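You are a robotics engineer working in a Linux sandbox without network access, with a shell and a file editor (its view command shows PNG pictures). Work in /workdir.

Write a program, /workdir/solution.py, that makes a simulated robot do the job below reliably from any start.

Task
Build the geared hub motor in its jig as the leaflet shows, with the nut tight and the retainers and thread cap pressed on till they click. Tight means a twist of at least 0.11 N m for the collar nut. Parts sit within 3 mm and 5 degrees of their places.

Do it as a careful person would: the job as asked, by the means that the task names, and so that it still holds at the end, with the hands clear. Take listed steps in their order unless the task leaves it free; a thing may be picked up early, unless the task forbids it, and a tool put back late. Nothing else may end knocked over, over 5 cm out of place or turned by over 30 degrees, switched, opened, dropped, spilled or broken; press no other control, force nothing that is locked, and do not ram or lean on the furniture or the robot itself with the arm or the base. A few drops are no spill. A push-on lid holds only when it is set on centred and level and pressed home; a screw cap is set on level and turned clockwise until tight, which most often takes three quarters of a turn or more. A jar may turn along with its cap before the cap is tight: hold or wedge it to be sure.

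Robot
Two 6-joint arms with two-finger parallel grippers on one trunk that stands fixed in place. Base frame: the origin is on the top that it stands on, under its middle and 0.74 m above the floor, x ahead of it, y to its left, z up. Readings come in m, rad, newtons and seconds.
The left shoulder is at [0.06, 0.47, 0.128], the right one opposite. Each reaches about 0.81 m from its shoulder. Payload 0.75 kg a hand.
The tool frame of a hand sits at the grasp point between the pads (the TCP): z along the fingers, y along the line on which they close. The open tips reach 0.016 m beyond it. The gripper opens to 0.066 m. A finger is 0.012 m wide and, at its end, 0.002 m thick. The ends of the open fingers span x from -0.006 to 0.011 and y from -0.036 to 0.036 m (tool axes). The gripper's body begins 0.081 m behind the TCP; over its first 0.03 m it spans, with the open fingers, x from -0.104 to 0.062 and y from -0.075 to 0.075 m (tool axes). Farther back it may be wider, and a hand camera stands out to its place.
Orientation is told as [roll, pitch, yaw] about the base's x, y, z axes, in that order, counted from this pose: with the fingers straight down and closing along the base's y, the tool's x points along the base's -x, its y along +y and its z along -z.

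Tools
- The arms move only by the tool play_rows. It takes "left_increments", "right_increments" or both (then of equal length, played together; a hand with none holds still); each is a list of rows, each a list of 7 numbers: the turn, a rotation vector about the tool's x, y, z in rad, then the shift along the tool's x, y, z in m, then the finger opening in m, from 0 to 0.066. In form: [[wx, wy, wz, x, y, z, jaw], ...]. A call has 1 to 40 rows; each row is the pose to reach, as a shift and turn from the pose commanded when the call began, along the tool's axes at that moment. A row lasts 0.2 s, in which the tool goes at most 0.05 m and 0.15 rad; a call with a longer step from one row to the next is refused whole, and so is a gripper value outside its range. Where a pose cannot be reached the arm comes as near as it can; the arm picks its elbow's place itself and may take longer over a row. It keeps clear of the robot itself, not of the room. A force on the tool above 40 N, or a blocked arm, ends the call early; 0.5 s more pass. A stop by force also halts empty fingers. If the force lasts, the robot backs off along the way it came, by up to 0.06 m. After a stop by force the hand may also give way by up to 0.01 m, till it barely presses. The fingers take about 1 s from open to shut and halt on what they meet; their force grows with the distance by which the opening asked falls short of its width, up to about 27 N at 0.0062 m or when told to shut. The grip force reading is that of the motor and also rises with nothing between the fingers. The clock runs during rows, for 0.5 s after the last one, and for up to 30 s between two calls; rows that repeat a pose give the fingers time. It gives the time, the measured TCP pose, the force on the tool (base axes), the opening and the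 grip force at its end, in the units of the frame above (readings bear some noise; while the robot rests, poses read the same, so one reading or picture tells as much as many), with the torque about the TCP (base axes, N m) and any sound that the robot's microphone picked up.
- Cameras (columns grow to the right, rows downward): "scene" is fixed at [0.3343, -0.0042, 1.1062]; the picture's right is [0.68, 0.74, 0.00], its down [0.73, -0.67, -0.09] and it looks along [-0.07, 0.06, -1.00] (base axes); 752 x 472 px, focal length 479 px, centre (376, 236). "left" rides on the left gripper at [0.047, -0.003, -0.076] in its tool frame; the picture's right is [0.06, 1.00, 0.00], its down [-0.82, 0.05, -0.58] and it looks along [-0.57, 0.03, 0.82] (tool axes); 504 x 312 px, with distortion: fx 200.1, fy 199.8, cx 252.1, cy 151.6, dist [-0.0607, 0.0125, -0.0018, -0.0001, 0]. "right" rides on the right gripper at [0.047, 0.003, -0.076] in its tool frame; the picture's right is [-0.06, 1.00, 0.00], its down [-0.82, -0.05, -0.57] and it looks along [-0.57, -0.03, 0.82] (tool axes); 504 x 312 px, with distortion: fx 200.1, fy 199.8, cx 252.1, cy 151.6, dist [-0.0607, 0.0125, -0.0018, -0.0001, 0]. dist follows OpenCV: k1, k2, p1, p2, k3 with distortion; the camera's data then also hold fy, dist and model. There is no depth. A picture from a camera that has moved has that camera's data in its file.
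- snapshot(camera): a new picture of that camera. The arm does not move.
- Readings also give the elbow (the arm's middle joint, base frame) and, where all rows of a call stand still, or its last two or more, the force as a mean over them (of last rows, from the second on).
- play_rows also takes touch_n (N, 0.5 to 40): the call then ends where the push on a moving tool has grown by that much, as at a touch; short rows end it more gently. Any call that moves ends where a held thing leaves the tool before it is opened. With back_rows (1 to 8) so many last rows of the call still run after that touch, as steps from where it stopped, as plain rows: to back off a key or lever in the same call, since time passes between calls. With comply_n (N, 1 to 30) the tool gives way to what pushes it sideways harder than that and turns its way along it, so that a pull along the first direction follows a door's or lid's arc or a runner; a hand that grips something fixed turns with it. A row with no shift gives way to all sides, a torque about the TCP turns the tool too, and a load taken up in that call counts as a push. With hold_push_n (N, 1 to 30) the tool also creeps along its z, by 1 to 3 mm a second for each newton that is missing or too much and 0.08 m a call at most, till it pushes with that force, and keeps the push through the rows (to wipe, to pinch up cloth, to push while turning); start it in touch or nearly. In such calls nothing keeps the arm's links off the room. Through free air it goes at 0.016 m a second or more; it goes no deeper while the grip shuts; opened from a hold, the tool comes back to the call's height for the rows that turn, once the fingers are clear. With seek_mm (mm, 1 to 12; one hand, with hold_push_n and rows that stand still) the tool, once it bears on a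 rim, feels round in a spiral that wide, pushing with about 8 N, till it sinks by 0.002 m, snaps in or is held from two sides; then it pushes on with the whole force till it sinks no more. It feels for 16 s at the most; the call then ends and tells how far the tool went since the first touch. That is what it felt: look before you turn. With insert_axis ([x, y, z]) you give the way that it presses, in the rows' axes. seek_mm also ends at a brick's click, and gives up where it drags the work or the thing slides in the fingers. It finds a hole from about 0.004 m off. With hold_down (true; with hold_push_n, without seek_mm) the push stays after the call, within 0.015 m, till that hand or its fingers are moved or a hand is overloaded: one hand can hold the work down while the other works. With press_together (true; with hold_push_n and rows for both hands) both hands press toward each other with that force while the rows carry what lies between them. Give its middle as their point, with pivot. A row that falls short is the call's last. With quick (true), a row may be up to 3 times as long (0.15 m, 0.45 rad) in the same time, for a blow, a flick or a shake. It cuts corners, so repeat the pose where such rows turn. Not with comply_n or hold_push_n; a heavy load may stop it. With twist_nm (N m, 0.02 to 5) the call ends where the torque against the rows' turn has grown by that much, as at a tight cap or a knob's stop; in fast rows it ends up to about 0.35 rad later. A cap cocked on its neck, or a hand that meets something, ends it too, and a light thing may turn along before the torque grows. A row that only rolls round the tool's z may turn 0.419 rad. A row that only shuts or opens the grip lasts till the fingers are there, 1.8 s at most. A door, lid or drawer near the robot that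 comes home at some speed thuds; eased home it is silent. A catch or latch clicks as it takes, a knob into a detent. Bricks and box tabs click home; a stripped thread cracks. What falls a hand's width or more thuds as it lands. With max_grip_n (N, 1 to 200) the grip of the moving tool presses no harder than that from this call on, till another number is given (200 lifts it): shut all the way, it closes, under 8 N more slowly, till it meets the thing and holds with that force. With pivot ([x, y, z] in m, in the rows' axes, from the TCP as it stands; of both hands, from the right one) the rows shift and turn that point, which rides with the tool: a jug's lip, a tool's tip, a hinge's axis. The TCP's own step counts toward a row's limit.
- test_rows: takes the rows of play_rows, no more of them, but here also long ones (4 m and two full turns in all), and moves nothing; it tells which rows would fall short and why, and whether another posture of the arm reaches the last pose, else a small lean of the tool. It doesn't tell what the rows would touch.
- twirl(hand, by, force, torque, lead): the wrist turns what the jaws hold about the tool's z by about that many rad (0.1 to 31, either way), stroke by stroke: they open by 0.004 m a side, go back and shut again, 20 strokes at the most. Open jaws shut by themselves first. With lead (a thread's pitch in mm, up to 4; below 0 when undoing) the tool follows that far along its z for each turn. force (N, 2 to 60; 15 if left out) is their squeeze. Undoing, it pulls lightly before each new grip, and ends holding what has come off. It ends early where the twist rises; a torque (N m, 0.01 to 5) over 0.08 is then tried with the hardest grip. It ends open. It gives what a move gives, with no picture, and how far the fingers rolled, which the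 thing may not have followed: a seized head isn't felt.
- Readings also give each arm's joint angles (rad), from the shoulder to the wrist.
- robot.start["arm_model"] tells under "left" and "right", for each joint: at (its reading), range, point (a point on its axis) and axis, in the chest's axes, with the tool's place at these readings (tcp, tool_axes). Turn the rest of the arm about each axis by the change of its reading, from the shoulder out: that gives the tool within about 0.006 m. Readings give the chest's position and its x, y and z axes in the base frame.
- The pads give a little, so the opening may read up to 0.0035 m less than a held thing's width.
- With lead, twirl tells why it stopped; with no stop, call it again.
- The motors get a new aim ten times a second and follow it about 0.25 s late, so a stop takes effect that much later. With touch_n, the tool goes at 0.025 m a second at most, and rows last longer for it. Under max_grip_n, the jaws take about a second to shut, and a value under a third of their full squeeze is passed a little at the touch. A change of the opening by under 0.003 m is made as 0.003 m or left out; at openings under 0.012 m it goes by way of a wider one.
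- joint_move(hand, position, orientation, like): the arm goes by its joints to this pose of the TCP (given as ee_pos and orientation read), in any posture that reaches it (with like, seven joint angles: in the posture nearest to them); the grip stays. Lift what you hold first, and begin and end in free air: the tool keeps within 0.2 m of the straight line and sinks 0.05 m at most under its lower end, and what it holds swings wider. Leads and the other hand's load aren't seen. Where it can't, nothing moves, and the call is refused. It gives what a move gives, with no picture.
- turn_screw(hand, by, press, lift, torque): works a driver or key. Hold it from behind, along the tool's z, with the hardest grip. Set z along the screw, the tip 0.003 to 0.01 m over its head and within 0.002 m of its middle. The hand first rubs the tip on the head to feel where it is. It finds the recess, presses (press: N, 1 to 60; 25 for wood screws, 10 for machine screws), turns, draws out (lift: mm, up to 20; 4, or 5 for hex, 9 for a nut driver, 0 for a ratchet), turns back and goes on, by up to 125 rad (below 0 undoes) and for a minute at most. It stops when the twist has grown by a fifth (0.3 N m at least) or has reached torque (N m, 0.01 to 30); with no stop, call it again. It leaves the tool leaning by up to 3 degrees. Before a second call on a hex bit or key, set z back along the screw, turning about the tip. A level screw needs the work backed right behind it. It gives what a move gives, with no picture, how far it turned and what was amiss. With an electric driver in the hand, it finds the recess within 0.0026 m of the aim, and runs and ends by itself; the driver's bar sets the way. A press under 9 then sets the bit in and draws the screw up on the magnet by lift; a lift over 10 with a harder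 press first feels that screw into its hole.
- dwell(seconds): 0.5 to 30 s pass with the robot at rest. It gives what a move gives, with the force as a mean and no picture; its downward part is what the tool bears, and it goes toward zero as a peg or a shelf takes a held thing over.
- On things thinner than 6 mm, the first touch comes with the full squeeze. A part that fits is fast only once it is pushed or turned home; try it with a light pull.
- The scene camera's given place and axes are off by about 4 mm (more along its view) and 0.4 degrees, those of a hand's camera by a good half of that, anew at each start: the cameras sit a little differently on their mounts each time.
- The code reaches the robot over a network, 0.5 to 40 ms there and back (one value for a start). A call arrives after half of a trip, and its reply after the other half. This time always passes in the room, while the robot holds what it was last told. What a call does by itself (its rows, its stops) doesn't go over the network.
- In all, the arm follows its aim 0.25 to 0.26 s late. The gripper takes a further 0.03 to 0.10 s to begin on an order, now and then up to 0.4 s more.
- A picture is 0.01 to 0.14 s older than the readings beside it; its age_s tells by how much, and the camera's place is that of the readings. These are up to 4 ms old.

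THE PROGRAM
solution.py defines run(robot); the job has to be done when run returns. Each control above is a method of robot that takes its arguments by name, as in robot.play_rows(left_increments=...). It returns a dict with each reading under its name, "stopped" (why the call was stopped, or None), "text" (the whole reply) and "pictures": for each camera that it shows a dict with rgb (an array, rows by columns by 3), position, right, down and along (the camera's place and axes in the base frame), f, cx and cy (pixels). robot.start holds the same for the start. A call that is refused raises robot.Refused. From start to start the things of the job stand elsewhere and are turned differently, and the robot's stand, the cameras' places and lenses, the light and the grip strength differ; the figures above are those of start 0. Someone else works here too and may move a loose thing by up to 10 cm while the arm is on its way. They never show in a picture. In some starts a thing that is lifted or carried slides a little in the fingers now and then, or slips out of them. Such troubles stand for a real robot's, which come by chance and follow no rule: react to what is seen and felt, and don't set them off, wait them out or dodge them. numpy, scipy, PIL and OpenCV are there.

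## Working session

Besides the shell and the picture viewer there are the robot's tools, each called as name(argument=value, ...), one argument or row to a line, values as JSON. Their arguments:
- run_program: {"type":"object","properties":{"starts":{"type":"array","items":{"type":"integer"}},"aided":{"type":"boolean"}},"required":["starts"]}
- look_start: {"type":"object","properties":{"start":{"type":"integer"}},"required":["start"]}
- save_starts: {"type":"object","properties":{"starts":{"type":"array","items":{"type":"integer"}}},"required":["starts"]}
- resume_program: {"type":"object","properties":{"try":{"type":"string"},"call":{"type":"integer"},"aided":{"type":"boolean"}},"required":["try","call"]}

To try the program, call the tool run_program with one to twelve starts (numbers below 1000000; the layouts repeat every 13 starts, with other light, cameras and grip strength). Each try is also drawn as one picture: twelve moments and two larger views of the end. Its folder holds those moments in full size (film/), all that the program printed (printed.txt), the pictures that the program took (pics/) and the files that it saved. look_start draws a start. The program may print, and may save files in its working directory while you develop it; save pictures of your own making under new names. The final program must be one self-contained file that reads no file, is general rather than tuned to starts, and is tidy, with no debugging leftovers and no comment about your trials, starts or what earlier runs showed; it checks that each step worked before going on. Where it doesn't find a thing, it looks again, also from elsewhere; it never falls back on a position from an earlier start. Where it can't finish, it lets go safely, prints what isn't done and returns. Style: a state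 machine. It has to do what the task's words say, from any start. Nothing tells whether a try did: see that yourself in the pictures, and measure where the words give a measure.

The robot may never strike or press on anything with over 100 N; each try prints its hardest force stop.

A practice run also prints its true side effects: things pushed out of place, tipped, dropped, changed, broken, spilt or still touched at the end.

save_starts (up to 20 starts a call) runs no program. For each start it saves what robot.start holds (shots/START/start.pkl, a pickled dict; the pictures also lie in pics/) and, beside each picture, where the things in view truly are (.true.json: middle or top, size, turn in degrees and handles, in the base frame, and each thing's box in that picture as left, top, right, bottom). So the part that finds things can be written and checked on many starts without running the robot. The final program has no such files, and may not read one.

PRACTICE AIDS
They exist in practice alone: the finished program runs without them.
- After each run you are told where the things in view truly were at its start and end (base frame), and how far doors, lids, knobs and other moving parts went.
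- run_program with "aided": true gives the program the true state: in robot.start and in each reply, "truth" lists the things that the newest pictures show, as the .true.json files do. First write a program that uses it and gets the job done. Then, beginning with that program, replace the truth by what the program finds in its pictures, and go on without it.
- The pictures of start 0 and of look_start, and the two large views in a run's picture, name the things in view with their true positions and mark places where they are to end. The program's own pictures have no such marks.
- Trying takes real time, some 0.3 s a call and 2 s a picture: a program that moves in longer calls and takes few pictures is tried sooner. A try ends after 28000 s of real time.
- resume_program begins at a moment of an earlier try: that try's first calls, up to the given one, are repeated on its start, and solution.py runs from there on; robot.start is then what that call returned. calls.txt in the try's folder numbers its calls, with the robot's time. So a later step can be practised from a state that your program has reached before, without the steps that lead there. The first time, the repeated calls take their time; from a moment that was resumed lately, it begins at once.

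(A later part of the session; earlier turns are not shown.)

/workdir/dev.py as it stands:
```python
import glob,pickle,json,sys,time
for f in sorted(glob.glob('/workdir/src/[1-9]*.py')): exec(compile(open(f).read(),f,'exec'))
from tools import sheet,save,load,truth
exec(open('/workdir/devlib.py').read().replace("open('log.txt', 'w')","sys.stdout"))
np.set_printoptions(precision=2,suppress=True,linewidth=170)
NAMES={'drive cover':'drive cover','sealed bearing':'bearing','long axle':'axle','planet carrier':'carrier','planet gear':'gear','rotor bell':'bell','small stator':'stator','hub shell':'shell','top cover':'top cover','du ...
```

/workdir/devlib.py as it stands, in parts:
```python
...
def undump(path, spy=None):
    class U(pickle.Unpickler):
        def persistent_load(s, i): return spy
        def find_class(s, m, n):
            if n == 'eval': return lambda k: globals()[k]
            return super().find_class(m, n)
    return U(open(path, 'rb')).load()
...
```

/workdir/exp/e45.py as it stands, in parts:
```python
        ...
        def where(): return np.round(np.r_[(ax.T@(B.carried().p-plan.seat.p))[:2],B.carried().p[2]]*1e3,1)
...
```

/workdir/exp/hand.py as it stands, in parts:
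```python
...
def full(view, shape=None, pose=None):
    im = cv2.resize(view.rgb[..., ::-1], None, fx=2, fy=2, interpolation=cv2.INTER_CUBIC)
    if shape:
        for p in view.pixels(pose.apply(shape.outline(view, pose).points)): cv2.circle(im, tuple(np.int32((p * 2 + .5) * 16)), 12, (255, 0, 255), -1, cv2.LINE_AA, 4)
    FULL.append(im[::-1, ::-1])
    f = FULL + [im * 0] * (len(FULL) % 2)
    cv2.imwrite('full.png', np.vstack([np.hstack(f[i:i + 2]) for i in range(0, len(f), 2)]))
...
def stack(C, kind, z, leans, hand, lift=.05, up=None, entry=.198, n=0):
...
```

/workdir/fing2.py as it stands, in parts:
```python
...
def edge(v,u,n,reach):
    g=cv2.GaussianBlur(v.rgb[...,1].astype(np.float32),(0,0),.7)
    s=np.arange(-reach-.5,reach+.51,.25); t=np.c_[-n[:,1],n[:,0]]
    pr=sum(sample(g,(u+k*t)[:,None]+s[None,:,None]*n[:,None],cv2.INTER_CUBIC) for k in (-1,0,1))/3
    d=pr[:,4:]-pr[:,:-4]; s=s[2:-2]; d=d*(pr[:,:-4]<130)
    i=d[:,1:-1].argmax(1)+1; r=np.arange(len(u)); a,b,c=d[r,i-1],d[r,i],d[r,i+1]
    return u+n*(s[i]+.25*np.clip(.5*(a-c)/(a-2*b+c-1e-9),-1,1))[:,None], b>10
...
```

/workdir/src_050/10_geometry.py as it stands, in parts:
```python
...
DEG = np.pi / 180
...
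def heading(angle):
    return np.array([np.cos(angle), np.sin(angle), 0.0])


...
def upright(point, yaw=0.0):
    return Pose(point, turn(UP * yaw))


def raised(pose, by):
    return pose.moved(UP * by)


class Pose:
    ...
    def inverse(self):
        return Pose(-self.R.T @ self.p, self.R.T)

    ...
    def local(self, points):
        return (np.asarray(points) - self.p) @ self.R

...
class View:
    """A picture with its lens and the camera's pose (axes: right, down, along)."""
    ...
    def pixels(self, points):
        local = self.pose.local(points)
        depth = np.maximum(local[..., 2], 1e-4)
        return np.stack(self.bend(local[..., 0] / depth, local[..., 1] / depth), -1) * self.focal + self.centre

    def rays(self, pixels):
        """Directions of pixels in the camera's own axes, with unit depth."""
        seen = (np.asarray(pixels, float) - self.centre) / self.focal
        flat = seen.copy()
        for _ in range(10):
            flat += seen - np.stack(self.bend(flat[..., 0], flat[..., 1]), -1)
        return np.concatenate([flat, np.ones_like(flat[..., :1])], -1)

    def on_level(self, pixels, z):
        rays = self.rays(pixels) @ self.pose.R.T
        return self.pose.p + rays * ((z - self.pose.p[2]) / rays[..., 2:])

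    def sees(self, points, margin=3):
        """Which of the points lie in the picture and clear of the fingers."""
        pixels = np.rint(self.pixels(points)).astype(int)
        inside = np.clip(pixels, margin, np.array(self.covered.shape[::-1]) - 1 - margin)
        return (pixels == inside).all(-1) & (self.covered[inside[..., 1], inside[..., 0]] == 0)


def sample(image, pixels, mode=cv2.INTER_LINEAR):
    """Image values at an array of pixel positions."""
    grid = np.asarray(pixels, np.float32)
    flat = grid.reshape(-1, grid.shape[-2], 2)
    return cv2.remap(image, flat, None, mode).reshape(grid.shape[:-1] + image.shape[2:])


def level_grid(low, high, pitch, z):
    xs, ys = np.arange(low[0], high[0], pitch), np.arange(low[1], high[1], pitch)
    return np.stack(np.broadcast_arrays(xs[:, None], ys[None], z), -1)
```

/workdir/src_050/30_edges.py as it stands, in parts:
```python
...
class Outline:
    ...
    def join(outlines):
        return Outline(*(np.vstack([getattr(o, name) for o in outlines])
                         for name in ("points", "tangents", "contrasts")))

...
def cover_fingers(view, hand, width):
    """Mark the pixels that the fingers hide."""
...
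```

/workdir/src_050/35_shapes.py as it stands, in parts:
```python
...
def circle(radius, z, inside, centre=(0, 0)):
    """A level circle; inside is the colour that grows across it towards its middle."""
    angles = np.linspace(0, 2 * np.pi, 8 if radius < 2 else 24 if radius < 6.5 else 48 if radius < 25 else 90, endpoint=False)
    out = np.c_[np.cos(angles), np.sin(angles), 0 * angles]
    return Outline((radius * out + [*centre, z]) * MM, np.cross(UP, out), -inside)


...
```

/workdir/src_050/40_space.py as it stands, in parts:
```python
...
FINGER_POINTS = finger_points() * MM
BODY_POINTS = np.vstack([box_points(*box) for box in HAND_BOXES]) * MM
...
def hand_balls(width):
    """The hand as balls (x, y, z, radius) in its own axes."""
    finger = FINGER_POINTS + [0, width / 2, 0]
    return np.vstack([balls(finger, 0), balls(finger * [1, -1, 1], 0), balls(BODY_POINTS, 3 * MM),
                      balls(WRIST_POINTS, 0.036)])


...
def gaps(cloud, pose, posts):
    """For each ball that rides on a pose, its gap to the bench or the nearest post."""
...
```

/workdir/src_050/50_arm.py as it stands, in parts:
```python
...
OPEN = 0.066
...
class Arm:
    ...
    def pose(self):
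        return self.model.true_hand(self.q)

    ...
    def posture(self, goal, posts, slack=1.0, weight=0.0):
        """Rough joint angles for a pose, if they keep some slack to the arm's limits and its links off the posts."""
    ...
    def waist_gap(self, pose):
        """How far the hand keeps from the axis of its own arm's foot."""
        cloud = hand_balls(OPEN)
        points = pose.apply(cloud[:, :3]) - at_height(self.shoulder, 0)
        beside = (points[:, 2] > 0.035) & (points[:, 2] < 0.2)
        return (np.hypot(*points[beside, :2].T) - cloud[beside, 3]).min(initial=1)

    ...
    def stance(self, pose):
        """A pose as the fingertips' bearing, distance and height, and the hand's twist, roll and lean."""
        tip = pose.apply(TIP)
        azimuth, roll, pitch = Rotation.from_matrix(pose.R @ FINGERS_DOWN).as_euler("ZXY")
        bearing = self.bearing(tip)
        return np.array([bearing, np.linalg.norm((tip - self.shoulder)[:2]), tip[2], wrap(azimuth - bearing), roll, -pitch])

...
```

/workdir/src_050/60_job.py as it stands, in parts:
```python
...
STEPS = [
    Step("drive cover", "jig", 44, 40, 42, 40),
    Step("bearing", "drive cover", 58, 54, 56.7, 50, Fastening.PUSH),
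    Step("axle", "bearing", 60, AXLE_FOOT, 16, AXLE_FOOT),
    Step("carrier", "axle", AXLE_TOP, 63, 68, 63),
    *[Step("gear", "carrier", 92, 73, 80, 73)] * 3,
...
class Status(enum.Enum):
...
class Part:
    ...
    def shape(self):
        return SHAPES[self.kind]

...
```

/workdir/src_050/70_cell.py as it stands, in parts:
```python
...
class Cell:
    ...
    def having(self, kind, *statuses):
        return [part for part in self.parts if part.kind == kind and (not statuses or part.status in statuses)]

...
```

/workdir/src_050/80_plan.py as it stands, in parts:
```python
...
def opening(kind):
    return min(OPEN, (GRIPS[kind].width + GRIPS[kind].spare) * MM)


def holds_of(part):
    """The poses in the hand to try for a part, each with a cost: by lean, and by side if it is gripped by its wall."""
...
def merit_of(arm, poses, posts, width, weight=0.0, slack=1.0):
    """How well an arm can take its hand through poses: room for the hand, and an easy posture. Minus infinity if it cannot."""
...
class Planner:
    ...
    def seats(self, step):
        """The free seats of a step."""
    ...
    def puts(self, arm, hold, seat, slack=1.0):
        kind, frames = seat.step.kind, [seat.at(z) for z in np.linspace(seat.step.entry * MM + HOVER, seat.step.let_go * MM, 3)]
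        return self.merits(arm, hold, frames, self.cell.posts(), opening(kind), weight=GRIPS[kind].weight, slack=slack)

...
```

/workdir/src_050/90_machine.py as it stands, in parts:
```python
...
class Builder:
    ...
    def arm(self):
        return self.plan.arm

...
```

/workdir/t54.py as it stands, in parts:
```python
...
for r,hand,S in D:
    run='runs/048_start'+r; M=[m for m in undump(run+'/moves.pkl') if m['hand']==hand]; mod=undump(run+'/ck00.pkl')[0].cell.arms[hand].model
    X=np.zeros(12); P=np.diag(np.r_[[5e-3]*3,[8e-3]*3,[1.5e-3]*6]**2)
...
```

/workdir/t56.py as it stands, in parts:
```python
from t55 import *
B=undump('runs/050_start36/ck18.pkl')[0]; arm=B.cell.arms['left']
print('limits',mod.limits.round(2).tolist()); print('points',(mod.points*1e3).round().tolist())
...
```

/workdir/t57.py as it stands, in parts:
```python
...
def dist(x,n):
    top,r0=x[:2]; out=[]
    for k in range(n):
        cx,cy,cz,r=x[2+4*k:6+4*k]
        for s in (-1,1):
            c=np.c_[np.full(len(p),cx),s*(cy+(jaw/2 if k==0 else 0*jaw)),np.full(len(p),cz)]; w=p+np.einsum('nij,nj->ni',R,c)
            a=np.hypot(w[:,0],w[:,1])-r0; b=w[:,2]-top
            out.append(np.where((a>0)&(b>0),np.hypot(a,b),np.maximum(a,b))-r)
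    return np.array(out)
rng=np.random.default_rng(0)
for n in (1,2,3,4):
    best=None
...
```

```bash
cd /workdir && cat > t58.py <<'E'
import sys; sys.argv=['x','']
from dev import *
B=undump('runs/050_start36/ck18.pkl')[0]; arm=B.cell.arms['left']; nut=B.cell.having('nut')[0]; print(nut.pose.p,[(p.kind,(p.pose.p*1e3).round()) for p in B.cell.parts if p.status is Status.LOOSE])
posts=B.cell.posts(nut); seat=B.planner.seats(STEPS[18])[0]
for hold,cost in holds_of(nut):
    out=[]
    for a in range(0,360,60):
        poses=[f@upright((0,0,0),a*DEG)@hold.inverse() for f in (raised(nut.stand,.04),nut.stand)]; st=arm.stance(poses[1]); cloud=hand_balls(opening('nut'))
        g=min(gaps(cloud,p,posts).min() for p in poses); q=[arm.posture(p,posts) is not None for p in poses]
        out.append('tw%4.0f g%3.0f w%3.0f %s m%4.1f'%(st[3]/DEG,g*1e3,arm.waist_gap(poses[1])*1e3,''.join('Y' if x else 'n' for x in q),merit_of(arm,poses,posts,opening('nut'))))
    print('%3.0f'%(st[5]/DEG),' | '.join(out),'put %.1f'%B.planner.puts(arm,hold,seat).max())
E
python t58.py; python - <<'E'
import cv2,glob
f=sorted(glob.glob('/workdir/runs/050_start36/film/*')); print(f[-3:])
E
```

```text
[-0.01  0.36  0.  ] [('nut', array([ -6., 358.,   0.])), ('cap', array([361., 397.,   0.]))]
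 -0 tw 116 g-36 w 49 Yn m-inf | tw 175 g-68 w 17 nn m-inf | tw-127 g-28 w 58 Yn m-inf | tw -67 g-32 w 53 Yn m-inf | tw  -6 g-20 w 65 YY m-inf | tw  56 g-22 w 63 YY m-inf put 2.7
 10 tw 116 g-25 w 60 YY m-inf | tw 175 g-48 w 38 nn m-inf | tw-127 g-13 w 72 YY m-inf | tw -67 g-43 w 42 Yn m-inf | tw  -6 g-38 w 47 Yn m-inf | tw  55 g-39 w 46 Yn m-inf put 2.8
-10 tw 116 g-45 w 40 Yn m-inf | tw 175 g-85 w  0 nn m-inf | tw-127 g-43 w 42 Yn m-inf | tw -67 g-21 w 64 YY m-inf | tw  -6 g -4 w 81 YY m-inf | tw  55 g -8 w 77 YY m-inf put 2.6
 20 tw 116 g-13 w 72 YY m-inf | tw 175 g-24 w 61 nn m-inf | tw-127 g -7 w 78 YY m-inf | tw -67 g-47 w 39 Yn m-inf | tw  -6 g-54 w 31 nn m-inf | tw  55 g-52 w 33 Yn m-inf put 2.8
-20 tw 116 g-47 w 39 Yn m-inf | tw 175 g-86 w -1 nn m-inf | tw-127 g-55 w 30 nn m-inf | tw -67 g -8 w 77 YY m-inf | tw  -6 g  1 w 98 YY m-inf | tw  55 g  0 w 88 YY m-inf put 2.5
 30 tw 115 g  1 w 86 YY m-inf | tw 175 g  1 w 86 nn m-inf | tw-126 g  0 w 85 YY m-inf | tw -67 g-47 w 39 Yn m-inf | tw  -6 g-73 w-10 nn m-inf | tw  55 g-59 w 26 nn m-inf put 2.8
-30 tw 115 g-47 w 39 Yn m-inf | tw 175 g-86 w-12 nn m-inf | tw-126 g-59 w 26 nn m-inf | tw -67 g  4 w 88 YY m-inf | tw  -6 g-13 w116 YY m-inf | tw  55 g  1 w 97 YY m-inf put 2.5
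 40 tw 115 g  2 w 95 YY m-inf | tw 175 g-19 w112 nn m-inf | tw-126 g  2 w 98 YY m-inf | tw -67 g-47 w 39 Yn m-inf | tw  -6 g-89 w-21 nn m-inf | tw  55 g-59 w 26 nn m-inf put 2.6
-40 tw 115 g-47 w 39 Yn m-inf | tw 175 g-91 w-22 nn m-inf | tw-126 g-59 w 26 nn m-inf | tw -67 g  6 w 94 YY m-inf | tw  -6 g-22 w135 nn m-inf | tw  55 g  3 w102 YY m 1.2 put 2.5
['/workdir/runs/050_start36/film/09_1186s.png', '/workdir/runs/050_start36/film/10_1314s.png', '/workdir/runs/050_start36/film/11_1515s.png']
```

View /workdir/runs/050_start36/film/11_1515s.png

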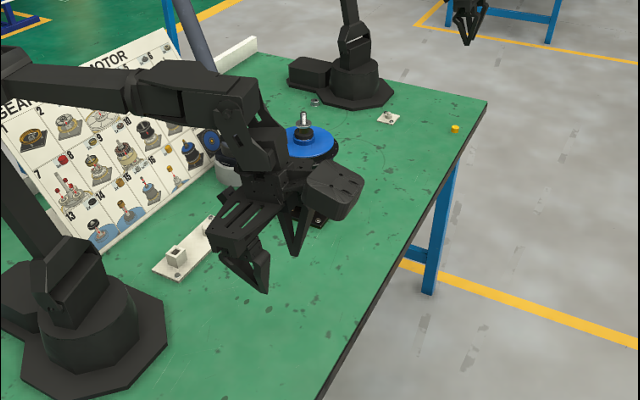

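View /workdir/start0/pics/000_scene.png

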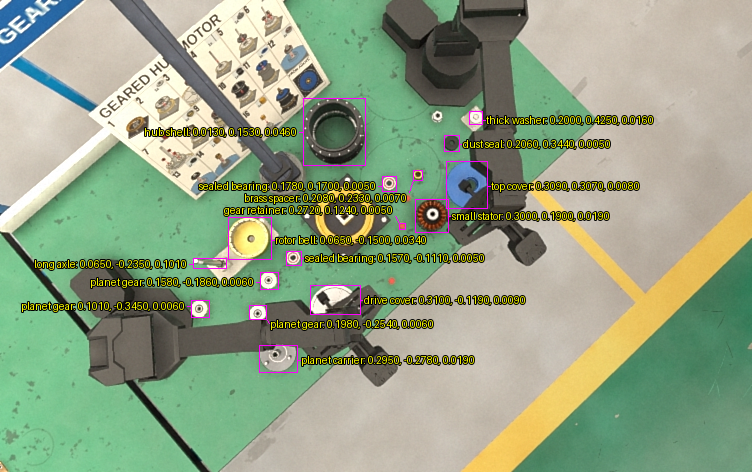

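```bash
cd /workdir && ls shots/10 shots/10/pics runs/050_start36/pics | head -30; ls runs/050_start36/pics | wc -l; python - <<'E'
import cv2,glob,numpy as np
fs=sorted(glob.glob('/workdir/runs/050_start36/pics/*.png'))[:40]
ims=[cv2.resize(cv2.imread(f),(252,156)) for f in fs if 'scene' not in f][:30]
names=[f.split('/')[-1] for f in fs if 'scene' not in f]
for im,n in zip(ims,names): cv2.putText(im,n,(2,12),0,.45,(0,255,255),1)
cv2.imwrite('/workdir/v/a.png',np.vstack([np.hstack(ims[i:i+6]) for i in range(0,30,6)]))
E
```

```text
runs/050_start36/pics:
000_left.json
000_left.png
000_right.json
000_right.png
000_scene.json
000_scene.png
004_left.json
004_left.png
006_left.json
006_left.png
009_left.json
009_left.png
011_left.json
011_left.png
013_left.json
013_left.png
016_left.json
016_left.png
018_left.json
018_left.png
022_right.json
022_right.png
025_right.json
025_right.png
028_right.json
028_right.png
030_right.json
030_right.png
032_right.json
346
```

View /workdir/v/a.png

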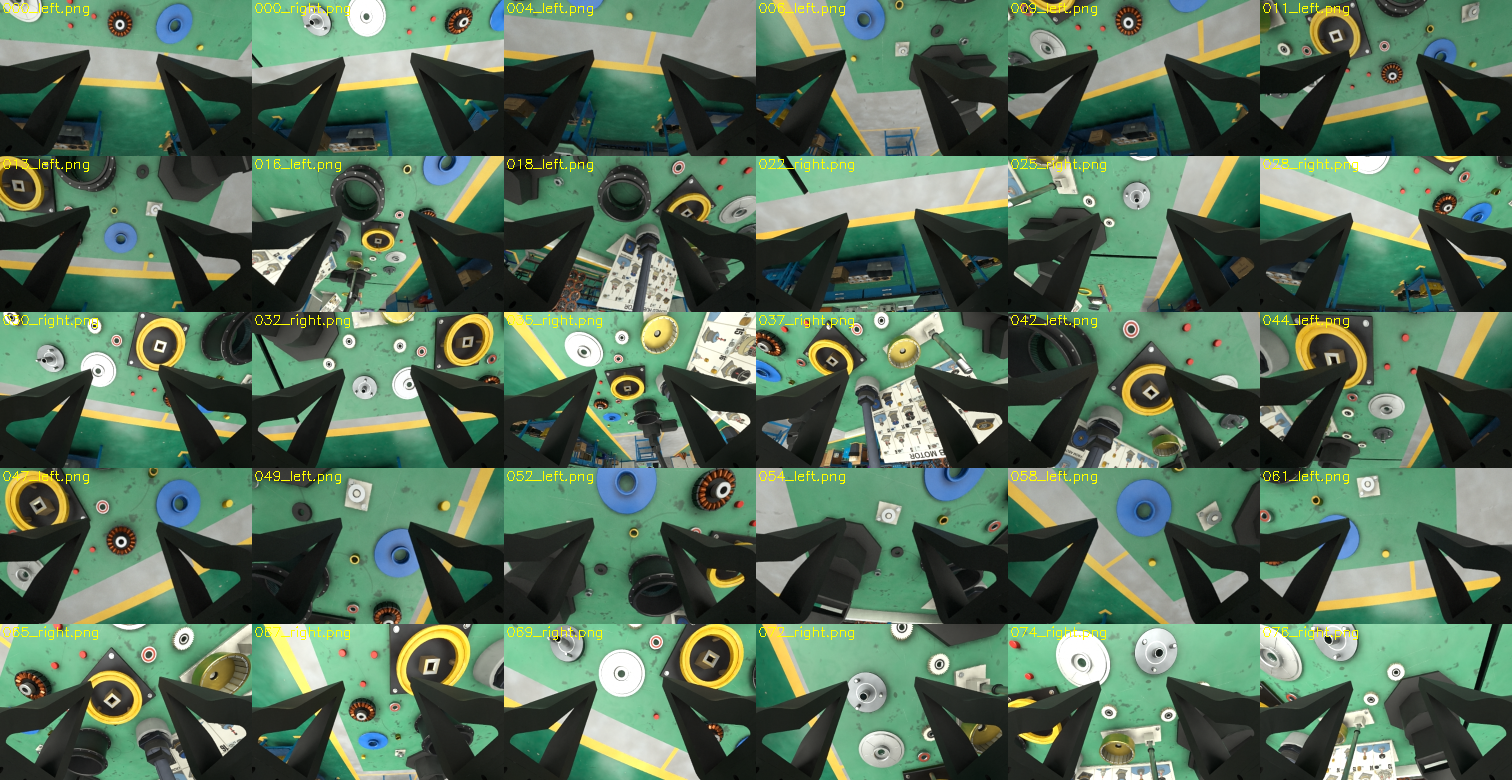

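```bash
cd /workdir && cat > t59.py <<'E'
import sys; sys.argv=['x','']
from dev import *
import json
def load(f):
    j=json.load(open(f[:-3]+'json')); j['rgb']=cv2.imread(f)[...,::-1]; return View(j)
def draw(im,v,pts,col,s=1):
    P=np.vstack([np.linspace(a,b,12) for a,b in zip(pts,np.roll(pts,-1,0))]); ok=v.pose.local(P)[:,2]>.02
    for p in v.pixels(P[ok]): cv2.circle(im,tuple(np.int32(np.clip(p*s,-999,4999))),1,col,-1)
tiles=[]
for s in (33,34,35,36,37,41):
    v=load('runs/050_start%d/pics/000_scene.png'%s); im=v.rgb[...,::-1].copy()
    for y in (-.2,-.1,0,.1,.2):
        draw(im,v,np.array([[-.09,y,0],[-.23,y,.2]]),(255,0,255))
    draw(im,v,np.array([[-.09,-.2,0],[-.09,.2,0],[-.23,.2,.2],[-.23,-.2,.2]]),(0,0,255))
    for y in (.47,-.47):
        draw(im,v,np.array([[-.01,y-.05,.07],[-.1,y-.05,.07],[-.1,y+.05,.07],[-.01,y+.05,.07]]),(0,255,255))
        draw(im,v,np.array([[.06,y,.075]+.07*heading(a) for a in np.arange(0,360,60)*DEG]),(255,255,0))
    tiles.append(im[:330,30:540])
cv2.imwrite('v/a.png',np.vstack([np.hstack(tiles[:3]),np.hstack(tiles[3:])]))
E
python t59.py
```

```text
(no output)
```

View /workdir/v/a.png

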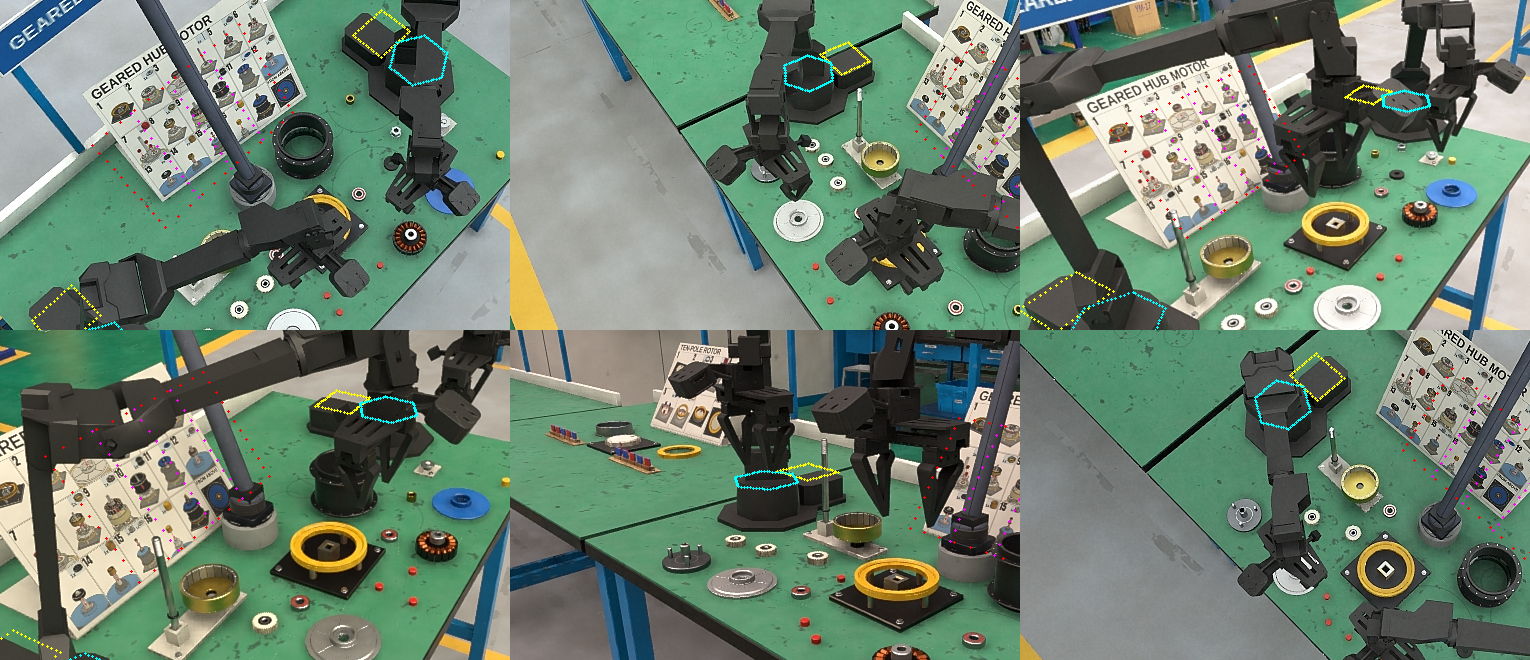

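```bash
cd /workdir && cat >> t59.py <<'E'
for s,low,top in ((33,[(193,201),(335,103)],(112,98)),(35,[(180,248)],(87,103)),(36,[(114,308),(265,207)],None),(34,[(447,182)],(487,0)),(41,[(488,186),(392,95)],(417,20))):
    v=load('runs/050_start%d/pics/000_scene.png'%s); L=v.on_level(np.array(low,float),0.003); t=''
    if top:
        r=v.rays(np.array(top,float))@v.pose.R.T; y=L[:,1].min(); t=v.pose.p+r*(y-v.pose.p[1])/r[1]
    print(s,v.pose.p.round(2),L.round(3).tolist(),np.round(t,3).tolist() if top else '')
v=load('runs/050_start33/pics/000_scene.png'); print(v.on_level(np.array([(373,30),(402,8),(410,62)],float),.05).round(3).tolist())
E
python t59.py; python - <<'E'
import cv2,numpy as np
ims=[cv2.resize(cv2.imread('/workdir/shots/%d/pics/000_scene.png'%s) if cv2.imread('/workdir/shots/%d/pics/000_scene.png'%s) is not None else np.zeros((9,9,3),np.uint8),(376,236)) for s in range(12)]
cv2.imwrite('/workdir/v/a.png',np.vstack([np.hstack(ims[i:i+4]) for i in range(0,12,4)]))
E
ls shots/10 shots/10/pics
```

```text
33 [ 0.56 -0.31  1.34] [[-0.141, -0.162, 0.003], [-0.086, 0.237, 0.003]] [-0.236, -0.162, 0.322]
35 [ 0.64 -0.75  0.64] [[-0.092, -0.244, 0.003]] [-0.234, -0.244, 0.27]
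36 [ 0.59 -0.77  0.67] [[-0.07, -0.343, 0.003], [-0.022, -0.022, 0.003]] 
34 [0.55 0.44 0.92] [[-0.005, -0.054, 0.003]] [-0.013, -0.054, 0.462]
41 [0.5  0.26 1.4 ] [[-0.091, 0.05, 0.003], [-0.103, -0.289, 0.003]] [-0.173, -0.289, 0.237]
[[-0.139, 0.426, 0.05], [-0.132, 0.522, 0.05], [-0.013, 0.419, 0.05]]
shots/10:
pics
start.pkl

shots/10/pics:
000_left.json
000_left.png
000_left.true.json
000_right.json
000_right.png
000_right.true.json
000_scene.json
000_scene.png
000_scene.true.json
```

```bash
cd /workdir && cat > t60.py <<'E'
import sys; sys.argv=['x','']
from dev import *
tiles=[]
for s in (39,40,41,42,30,31,32,33,34,35,36,37,38):
    run=glob.glob('runs/0[45][08]_start%d'%s)[0]; B=undump(run+'/ck00.pkl')[0]
    g=level_grid((-.22,-.45),(.08,.45),.002,.003); im=np.zeros(g.shape[:2]+(3,),np.uint8); best=np.full(g.shape[:2],9.)
    for v in B.cell.bench.views:
        if v.pose.p[2]<.25: continue
        rgb=cv2.imread(run+'/pics/%03d_%s.png'%(v.n,v.hand)); v.covered=np.zeros(rgb.shape[:2],np.uint8); cover_fingers(v,v.pose@B.cell.arms[v.hand].model.fingers,OPEN)
        d=np.linalg.norm(g-v.pose.p,axis=-1); ok=v.sees(g)&(d<best)&(v.pose.local(g)[...,2]>.05); im[ok]=sample(rgb,v.pixels(g))[ok]; best[ok]=d[ok]
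    for x in (-.15,-.1,-.05): im[int((x+.22)/.002),::3]=(0,0,255)
    for y in np.arange(-.4,.41,.1): im[::3,int((y+.45)/.002)]=(0,0,255)
    cv2.putText(im,str(s%13),(2,14),0,.5,(0,255,255),1); tiles.append(im[:150,:450])
tiles+=[tiles[0]*0]*2
cv2.imwrite('v/a.png',np.vstack([np.hstack(tiles[i:i+3]) for i in range(0,15,3)]))
E
python t60.py
```

```text
[ WARN:0@0.204] global loadsave.cpp:275 findDecoder imread_('runs/050_start39/pics/003_left.png'): can't open/read file: check file path/integrity
Traceback (most recent call last):
  File "/workdir/t60.py", line 9, in <module>
    rgb=cv2.imread(run+'/pics/%03d_%s.png'%(v.n,v.hand)); v.covered=np.zeros(rgb.shape[:2],np.uint8); cover_fingers(v,v.pose@B.cell.arms[v.hand].model.fingers,OPEN)
                                                                             ^^^^^^^^^
AttributeError: 'NoneType' object has no attribute 'shape'
```

View /workdir/v/a.png

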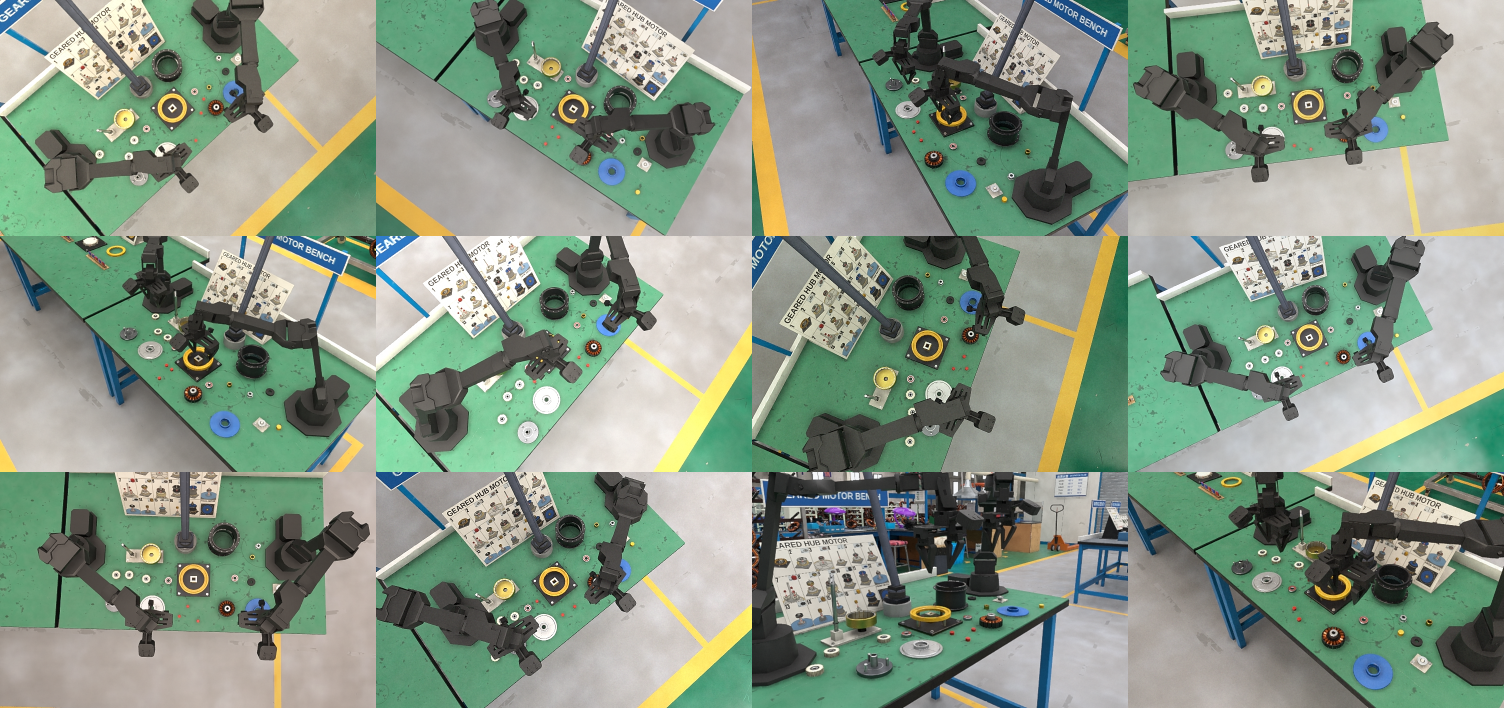

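```bash
cd /workdir && python - <<'E'
s=open('t60.py').read()
s=s.replace("    g=level","    import json; fs=sorted(glob.glob(run+'/pics/*t.json'))[:40]; ps=np.array([json.load(open(f))['position'] for f in fs])\n    g=level")
s=s.replace("run+'/pics/%03d_%s.png'%(v.n,v.hand)","fs[np.linalg.norm(ps-v.read.p,axis=1).argmin()][:-4]+'png'")
open('t60.py','w').write(s)
E
python t60.py
```

```text
(no output)
```

View /workdir/v/a.png

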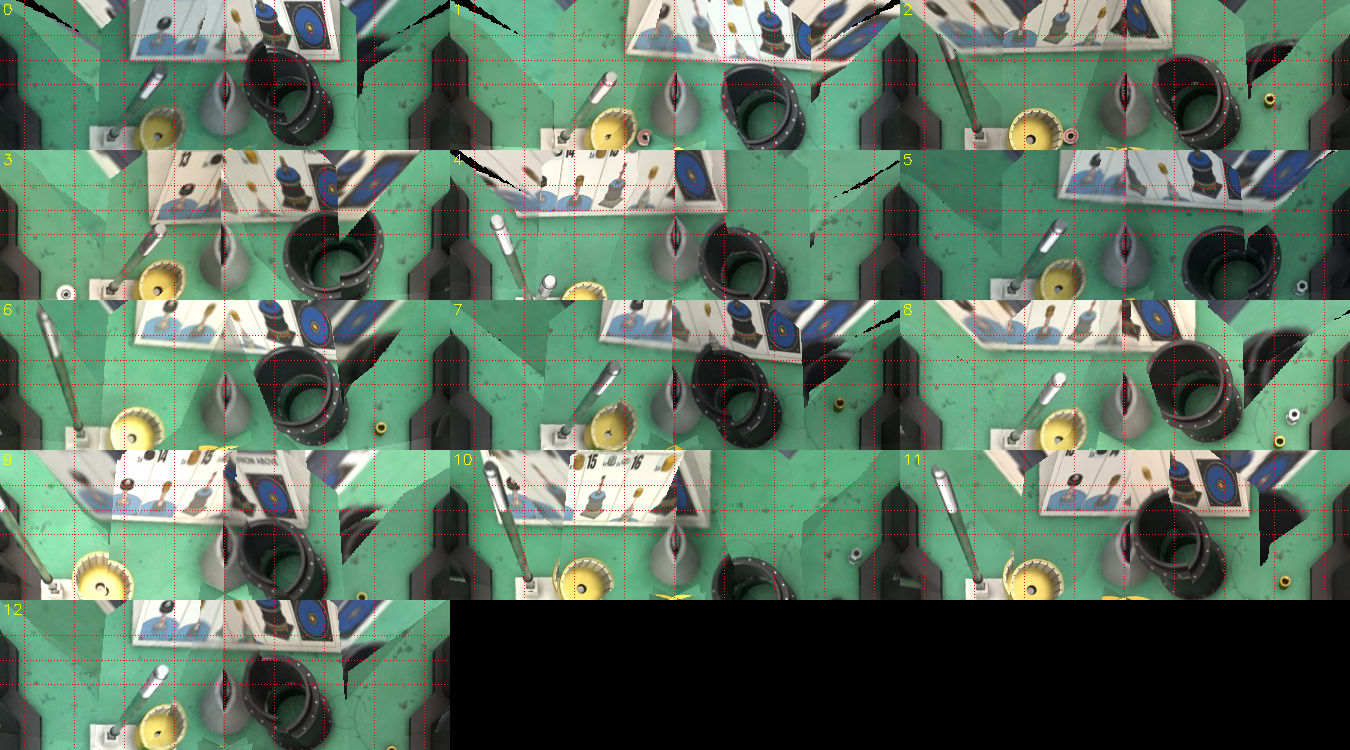

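```bash
cd /workdir && cat > t61.py <<'E'
import sys; sys.argv=['x','']
from dev import *
import pickle
from scipy.optimize import least_squares
E=pickle.load(open('v/edge.pkl','rb'))
def cloud(j):
    f=FINGER_POINTS[::2]+[0,j/2,0]; b=BODY_POINTS[::2]
    return np.vstack([f,f*[1,-1,1],b]),np.r_[np.zeros(2*len(f)),np.where(b[:,0]<-.04,2,np.where(b[:,0]>.03,3,1))].astype(int)
W=np.array([(cloud(e[4])[0]@e[7].T+e[6]-[.06,.47,0])*1e3 for e in E]); grp=cloud(.03)[1]
def dist(x,kind):
    hx,hy,top,rnd=x[:4]; m=x[4:8][grp]
    if kind=='box':
        d=np.stack([np.abs(W[...,0]+100)-100-hx,np.abs(W[...,1])-hy,W[...,2]-top],-1); out=np.linalg.norm(np.maximum(d,0),axis=-1)+np.minimum(d.max(-1),0)
    else:
        d=np.stack([np.hypot(W[...,0],W[...,1])-hx+(hy/100-1)*W[...,2],W[...,2]-top],-1); out=np.linalg.norm(np.maximum(d,0),axis=-1)+np.minimum(d.max(-1),0)
    return out-m
for kind in ('box','cone'):
    best=None
    for x in ([100,100,80,0,10,10,10,10],[70,70,60,0,30,30,0,0],[90,100,40,0,20,40,-20,-20],[50,60,50,0,50,50,0,30]):
        r=least_squares(lambda x:np.r_[dist(x,kind).min(1),.01*x],np.array(x,float),loss='soft_l1',f_scale=2,max_nfev=40)
        if best is None or r.cost<best.cost: best=r
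    d=dist(best.x,kind); m=d.min(1); print(kind,'cost %.0f'%best.cost,best.x,np.percentile(m,[1,5,25,50,75,95,99]),np.bincount(grp[d.argmin(1)]))
    b=np.array([e[0] for e in E]); print([(a,m[(b>=a)&(b<a+20)].mean().round(1)) for a in range(-130,20,20)])
E
python t61.py
```

```text
box cost 4115 [126.71 114.65 133.23  -0.   -16.53 -15.11 -27.5  -45.8 ] [-27.73 -21.57  -6.12   0.3    4.    17.93  29.11] [155 121   0   1]
[(-130, np.float64(-2.1)), (-110, np.float64(6.2)), (-90, np.float64(3.2)), (-70, np.float64(-0.8)), (-50, np.float64(-8.8)), (-30, np.float64(-0.6)), (-10, np.float64(0.1)), (10, np.float64(-0.5))]
cone cost 570 [-1377.46 -1088.1  -2217.32     0.    2335.64  2336.13    -0.      -0.  ] [-2.86 -2.25 -1.14  0.03  0.95  2.61  4.75] [156 121]
[(-130, np.float64(-0.2)), (-110, np.float64(0.2)), (-90, np.float64(0.1)), (-70, np.float64(3.3)), (-50, np.float64(0.1)), (-30, np.float64(0.3)), (-10, np.float64(0.6)), (10, np.float64(-0.2))]
```

```bash
cd /workdir && sed -e 's/(jaw\/2 if k==0 else 0\*jaw)/0*jaw/' -e 's/for n in (1,2,3,4)/for n in (2,)/' -e '$d' t57.py > t57b.py && python t57b.py; grep -n "waist_gap\|WAIST_GAP" src/*.py exp/trace.py t30.py; cat t30.py
```

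```text
2 cost 1809 [ 56.7  35.2   2.3  39.4 -13.2  92.8  -1.8  33.1 -86.1 122.7] res [-12.2  -9.3  -3.   -0.2   2.9  10.2  20.1] [154 123]
src/50_arm.py:19:WAIST_GAP = 0.125
src/50_arm.py:179:    def waist_gap(self, pose):
src/50_arm.py:189:        return max((pose.moved(way * by) for way in ways), key=lambda higher: min(self.waist_gap(higher), WAIST_GAP))
src/50_arm.py:326:                    and gaps(cloud, pose, posts).min() > least and self.waist_gap(pose) > closest)
src/50_arm.py:332:        closest = min(WAIST_GAP, *(self.waist_gap(pose) - 1 * MM for pose in (leaving, entrance)))
src/70_cell.py:102:                and arm.waist_gap(pose) > WAIST_GAP)
src/80_plan.py:77:    waist = arm.waist_gap(poses[-1])
src/80_plan.py:83:              + 40 * max(WAIST_GAP - waist, 0) + 15 * max(stretch - 0.57, 0) + 0.8 * max(arm.burden(q, weight) - 8.5, 0))
from t28 import *
import dev
def follow(self,path,learn=True): self.q=path[-1].copy(); self.aim=self.q; self.rows_n=getattr(self,'rows_n',0)+len(path)
Arm.follow=follow
Cell.look=lambda self,arm: None
for s in map(int,sys.argv[1:]):
    C,V,H,T=cell_of(s); C.parts,C.rests=undump(f'v/cell{s}.pkl'); [setattr(a,'slack',Slack(a.model)) for a in C.arms.values()]; P=Planner(C); out=[]; t00=time.time()
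    for st in STEPS:
        t0=time.time(); pl=P.direct(st); dt=time.time()-t0; note=''
        if pl is None:
            p=C.having(st.kind,Status.LOOSE)[0]; d=P.detour(st,p); note=' DETOUR'
            if d: p.pose=p.home=d.seat.pose@upright((0,0,0),d.spin); pl=P.direct(st)
        if pl is None:
            out.append('%s NONE'%st.kind); p.pose=P.seats(st)[0].pose; p.status=Status.FITTED; continue
        arm,p=pl.arm,pl.part; g=pl.grasp; sn=arm.stance(g)
        try:
            C.make_way_for(arm); arm.jaw=arm.width=opening(st.kind); lift=P.lift(p); stage='reach'
            arm.travel(raised(g,lift).moved(-lift*at_height(g.R[:,2],0)),C.posts()); arm.line(raised(g,lift)); arm.jaw=0; arm.width=GRIPS[st.kind].width*MM
            arm.load=load_balls(p.shape,pl.hold); w=arm.slack.weight=GRIPS[st.kind].weight; tq=[arm.burden(arm.model.rough_joints(x)[0],w) for x in (g,pl.hand(st.entry*MM+HOVER))]; note+=' T%.1f/%.1f'%tuple(tq) if max(tq)>8.3 and w else ''; p.status=Status.HELD; stage='carry'; arm.travel(pl.hand(st.entry*MM+HOVER),C.posts())
        except Setback as e: note+=' FAIL-'+stage
        arm.line(pl.hand(st.entry*MM+HOVER)); arm.load=NO_LOAD; arm.slack.weight=0; p.status=Status.FITTED; p.pose=pl.seat.pose@upright((0,0,0),pl.spin); tw=arm.stance(arm.pose)[3]
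        try:
            stage='sight'; low=st.kind in('drive cover','bearing','carrier','gear','retainer') and st.seat<100
            z=p.top[2] if low else (p.top[2]+.198)/2
            C.sight(at_height(C.parts[0].pose.p,z),.135 if low else .135+max(.198-z,0),arm)
            if st.let_go-st.seat>1.5 and st.kind not in('shell','nut') or st.kind=='cap':
                stage='prod'; top=p.top[2]; p.pose=raised(p.pose,(st.let_go-st.seat)*MM); a,h=P.prod(p,top,max(p.top[2]+.015,(st.entry+12)*MM)); p.pose=raised(p.pose,-(st.let_go-st.seat)*MM)
                note+=' p%s%.0f'%(a.hand[0],a.stance(Pose(p.top)@h.inverse())[5]/DEG); P.barred.clear()
            if st.kind=='nut': stage='wrench'; note+=' w'+P.wrench(p).hand[0]
        except Setback as e: note+=' FAIL-'+stage
        if pl.merit<1 or 'FAIL' in note or 'DET' in note or ' T' in note or st.kind=='bell' or os.environ.get('ALL'): out.append('%s %s%.0f m%.1f%s'%(st.kind[:4],arm.hand[0],sn[5]/DEG,pl.merit,note))
    print(s,'%.0fs'%(time.time()-t00),'|'.join(out),flush=True)
```

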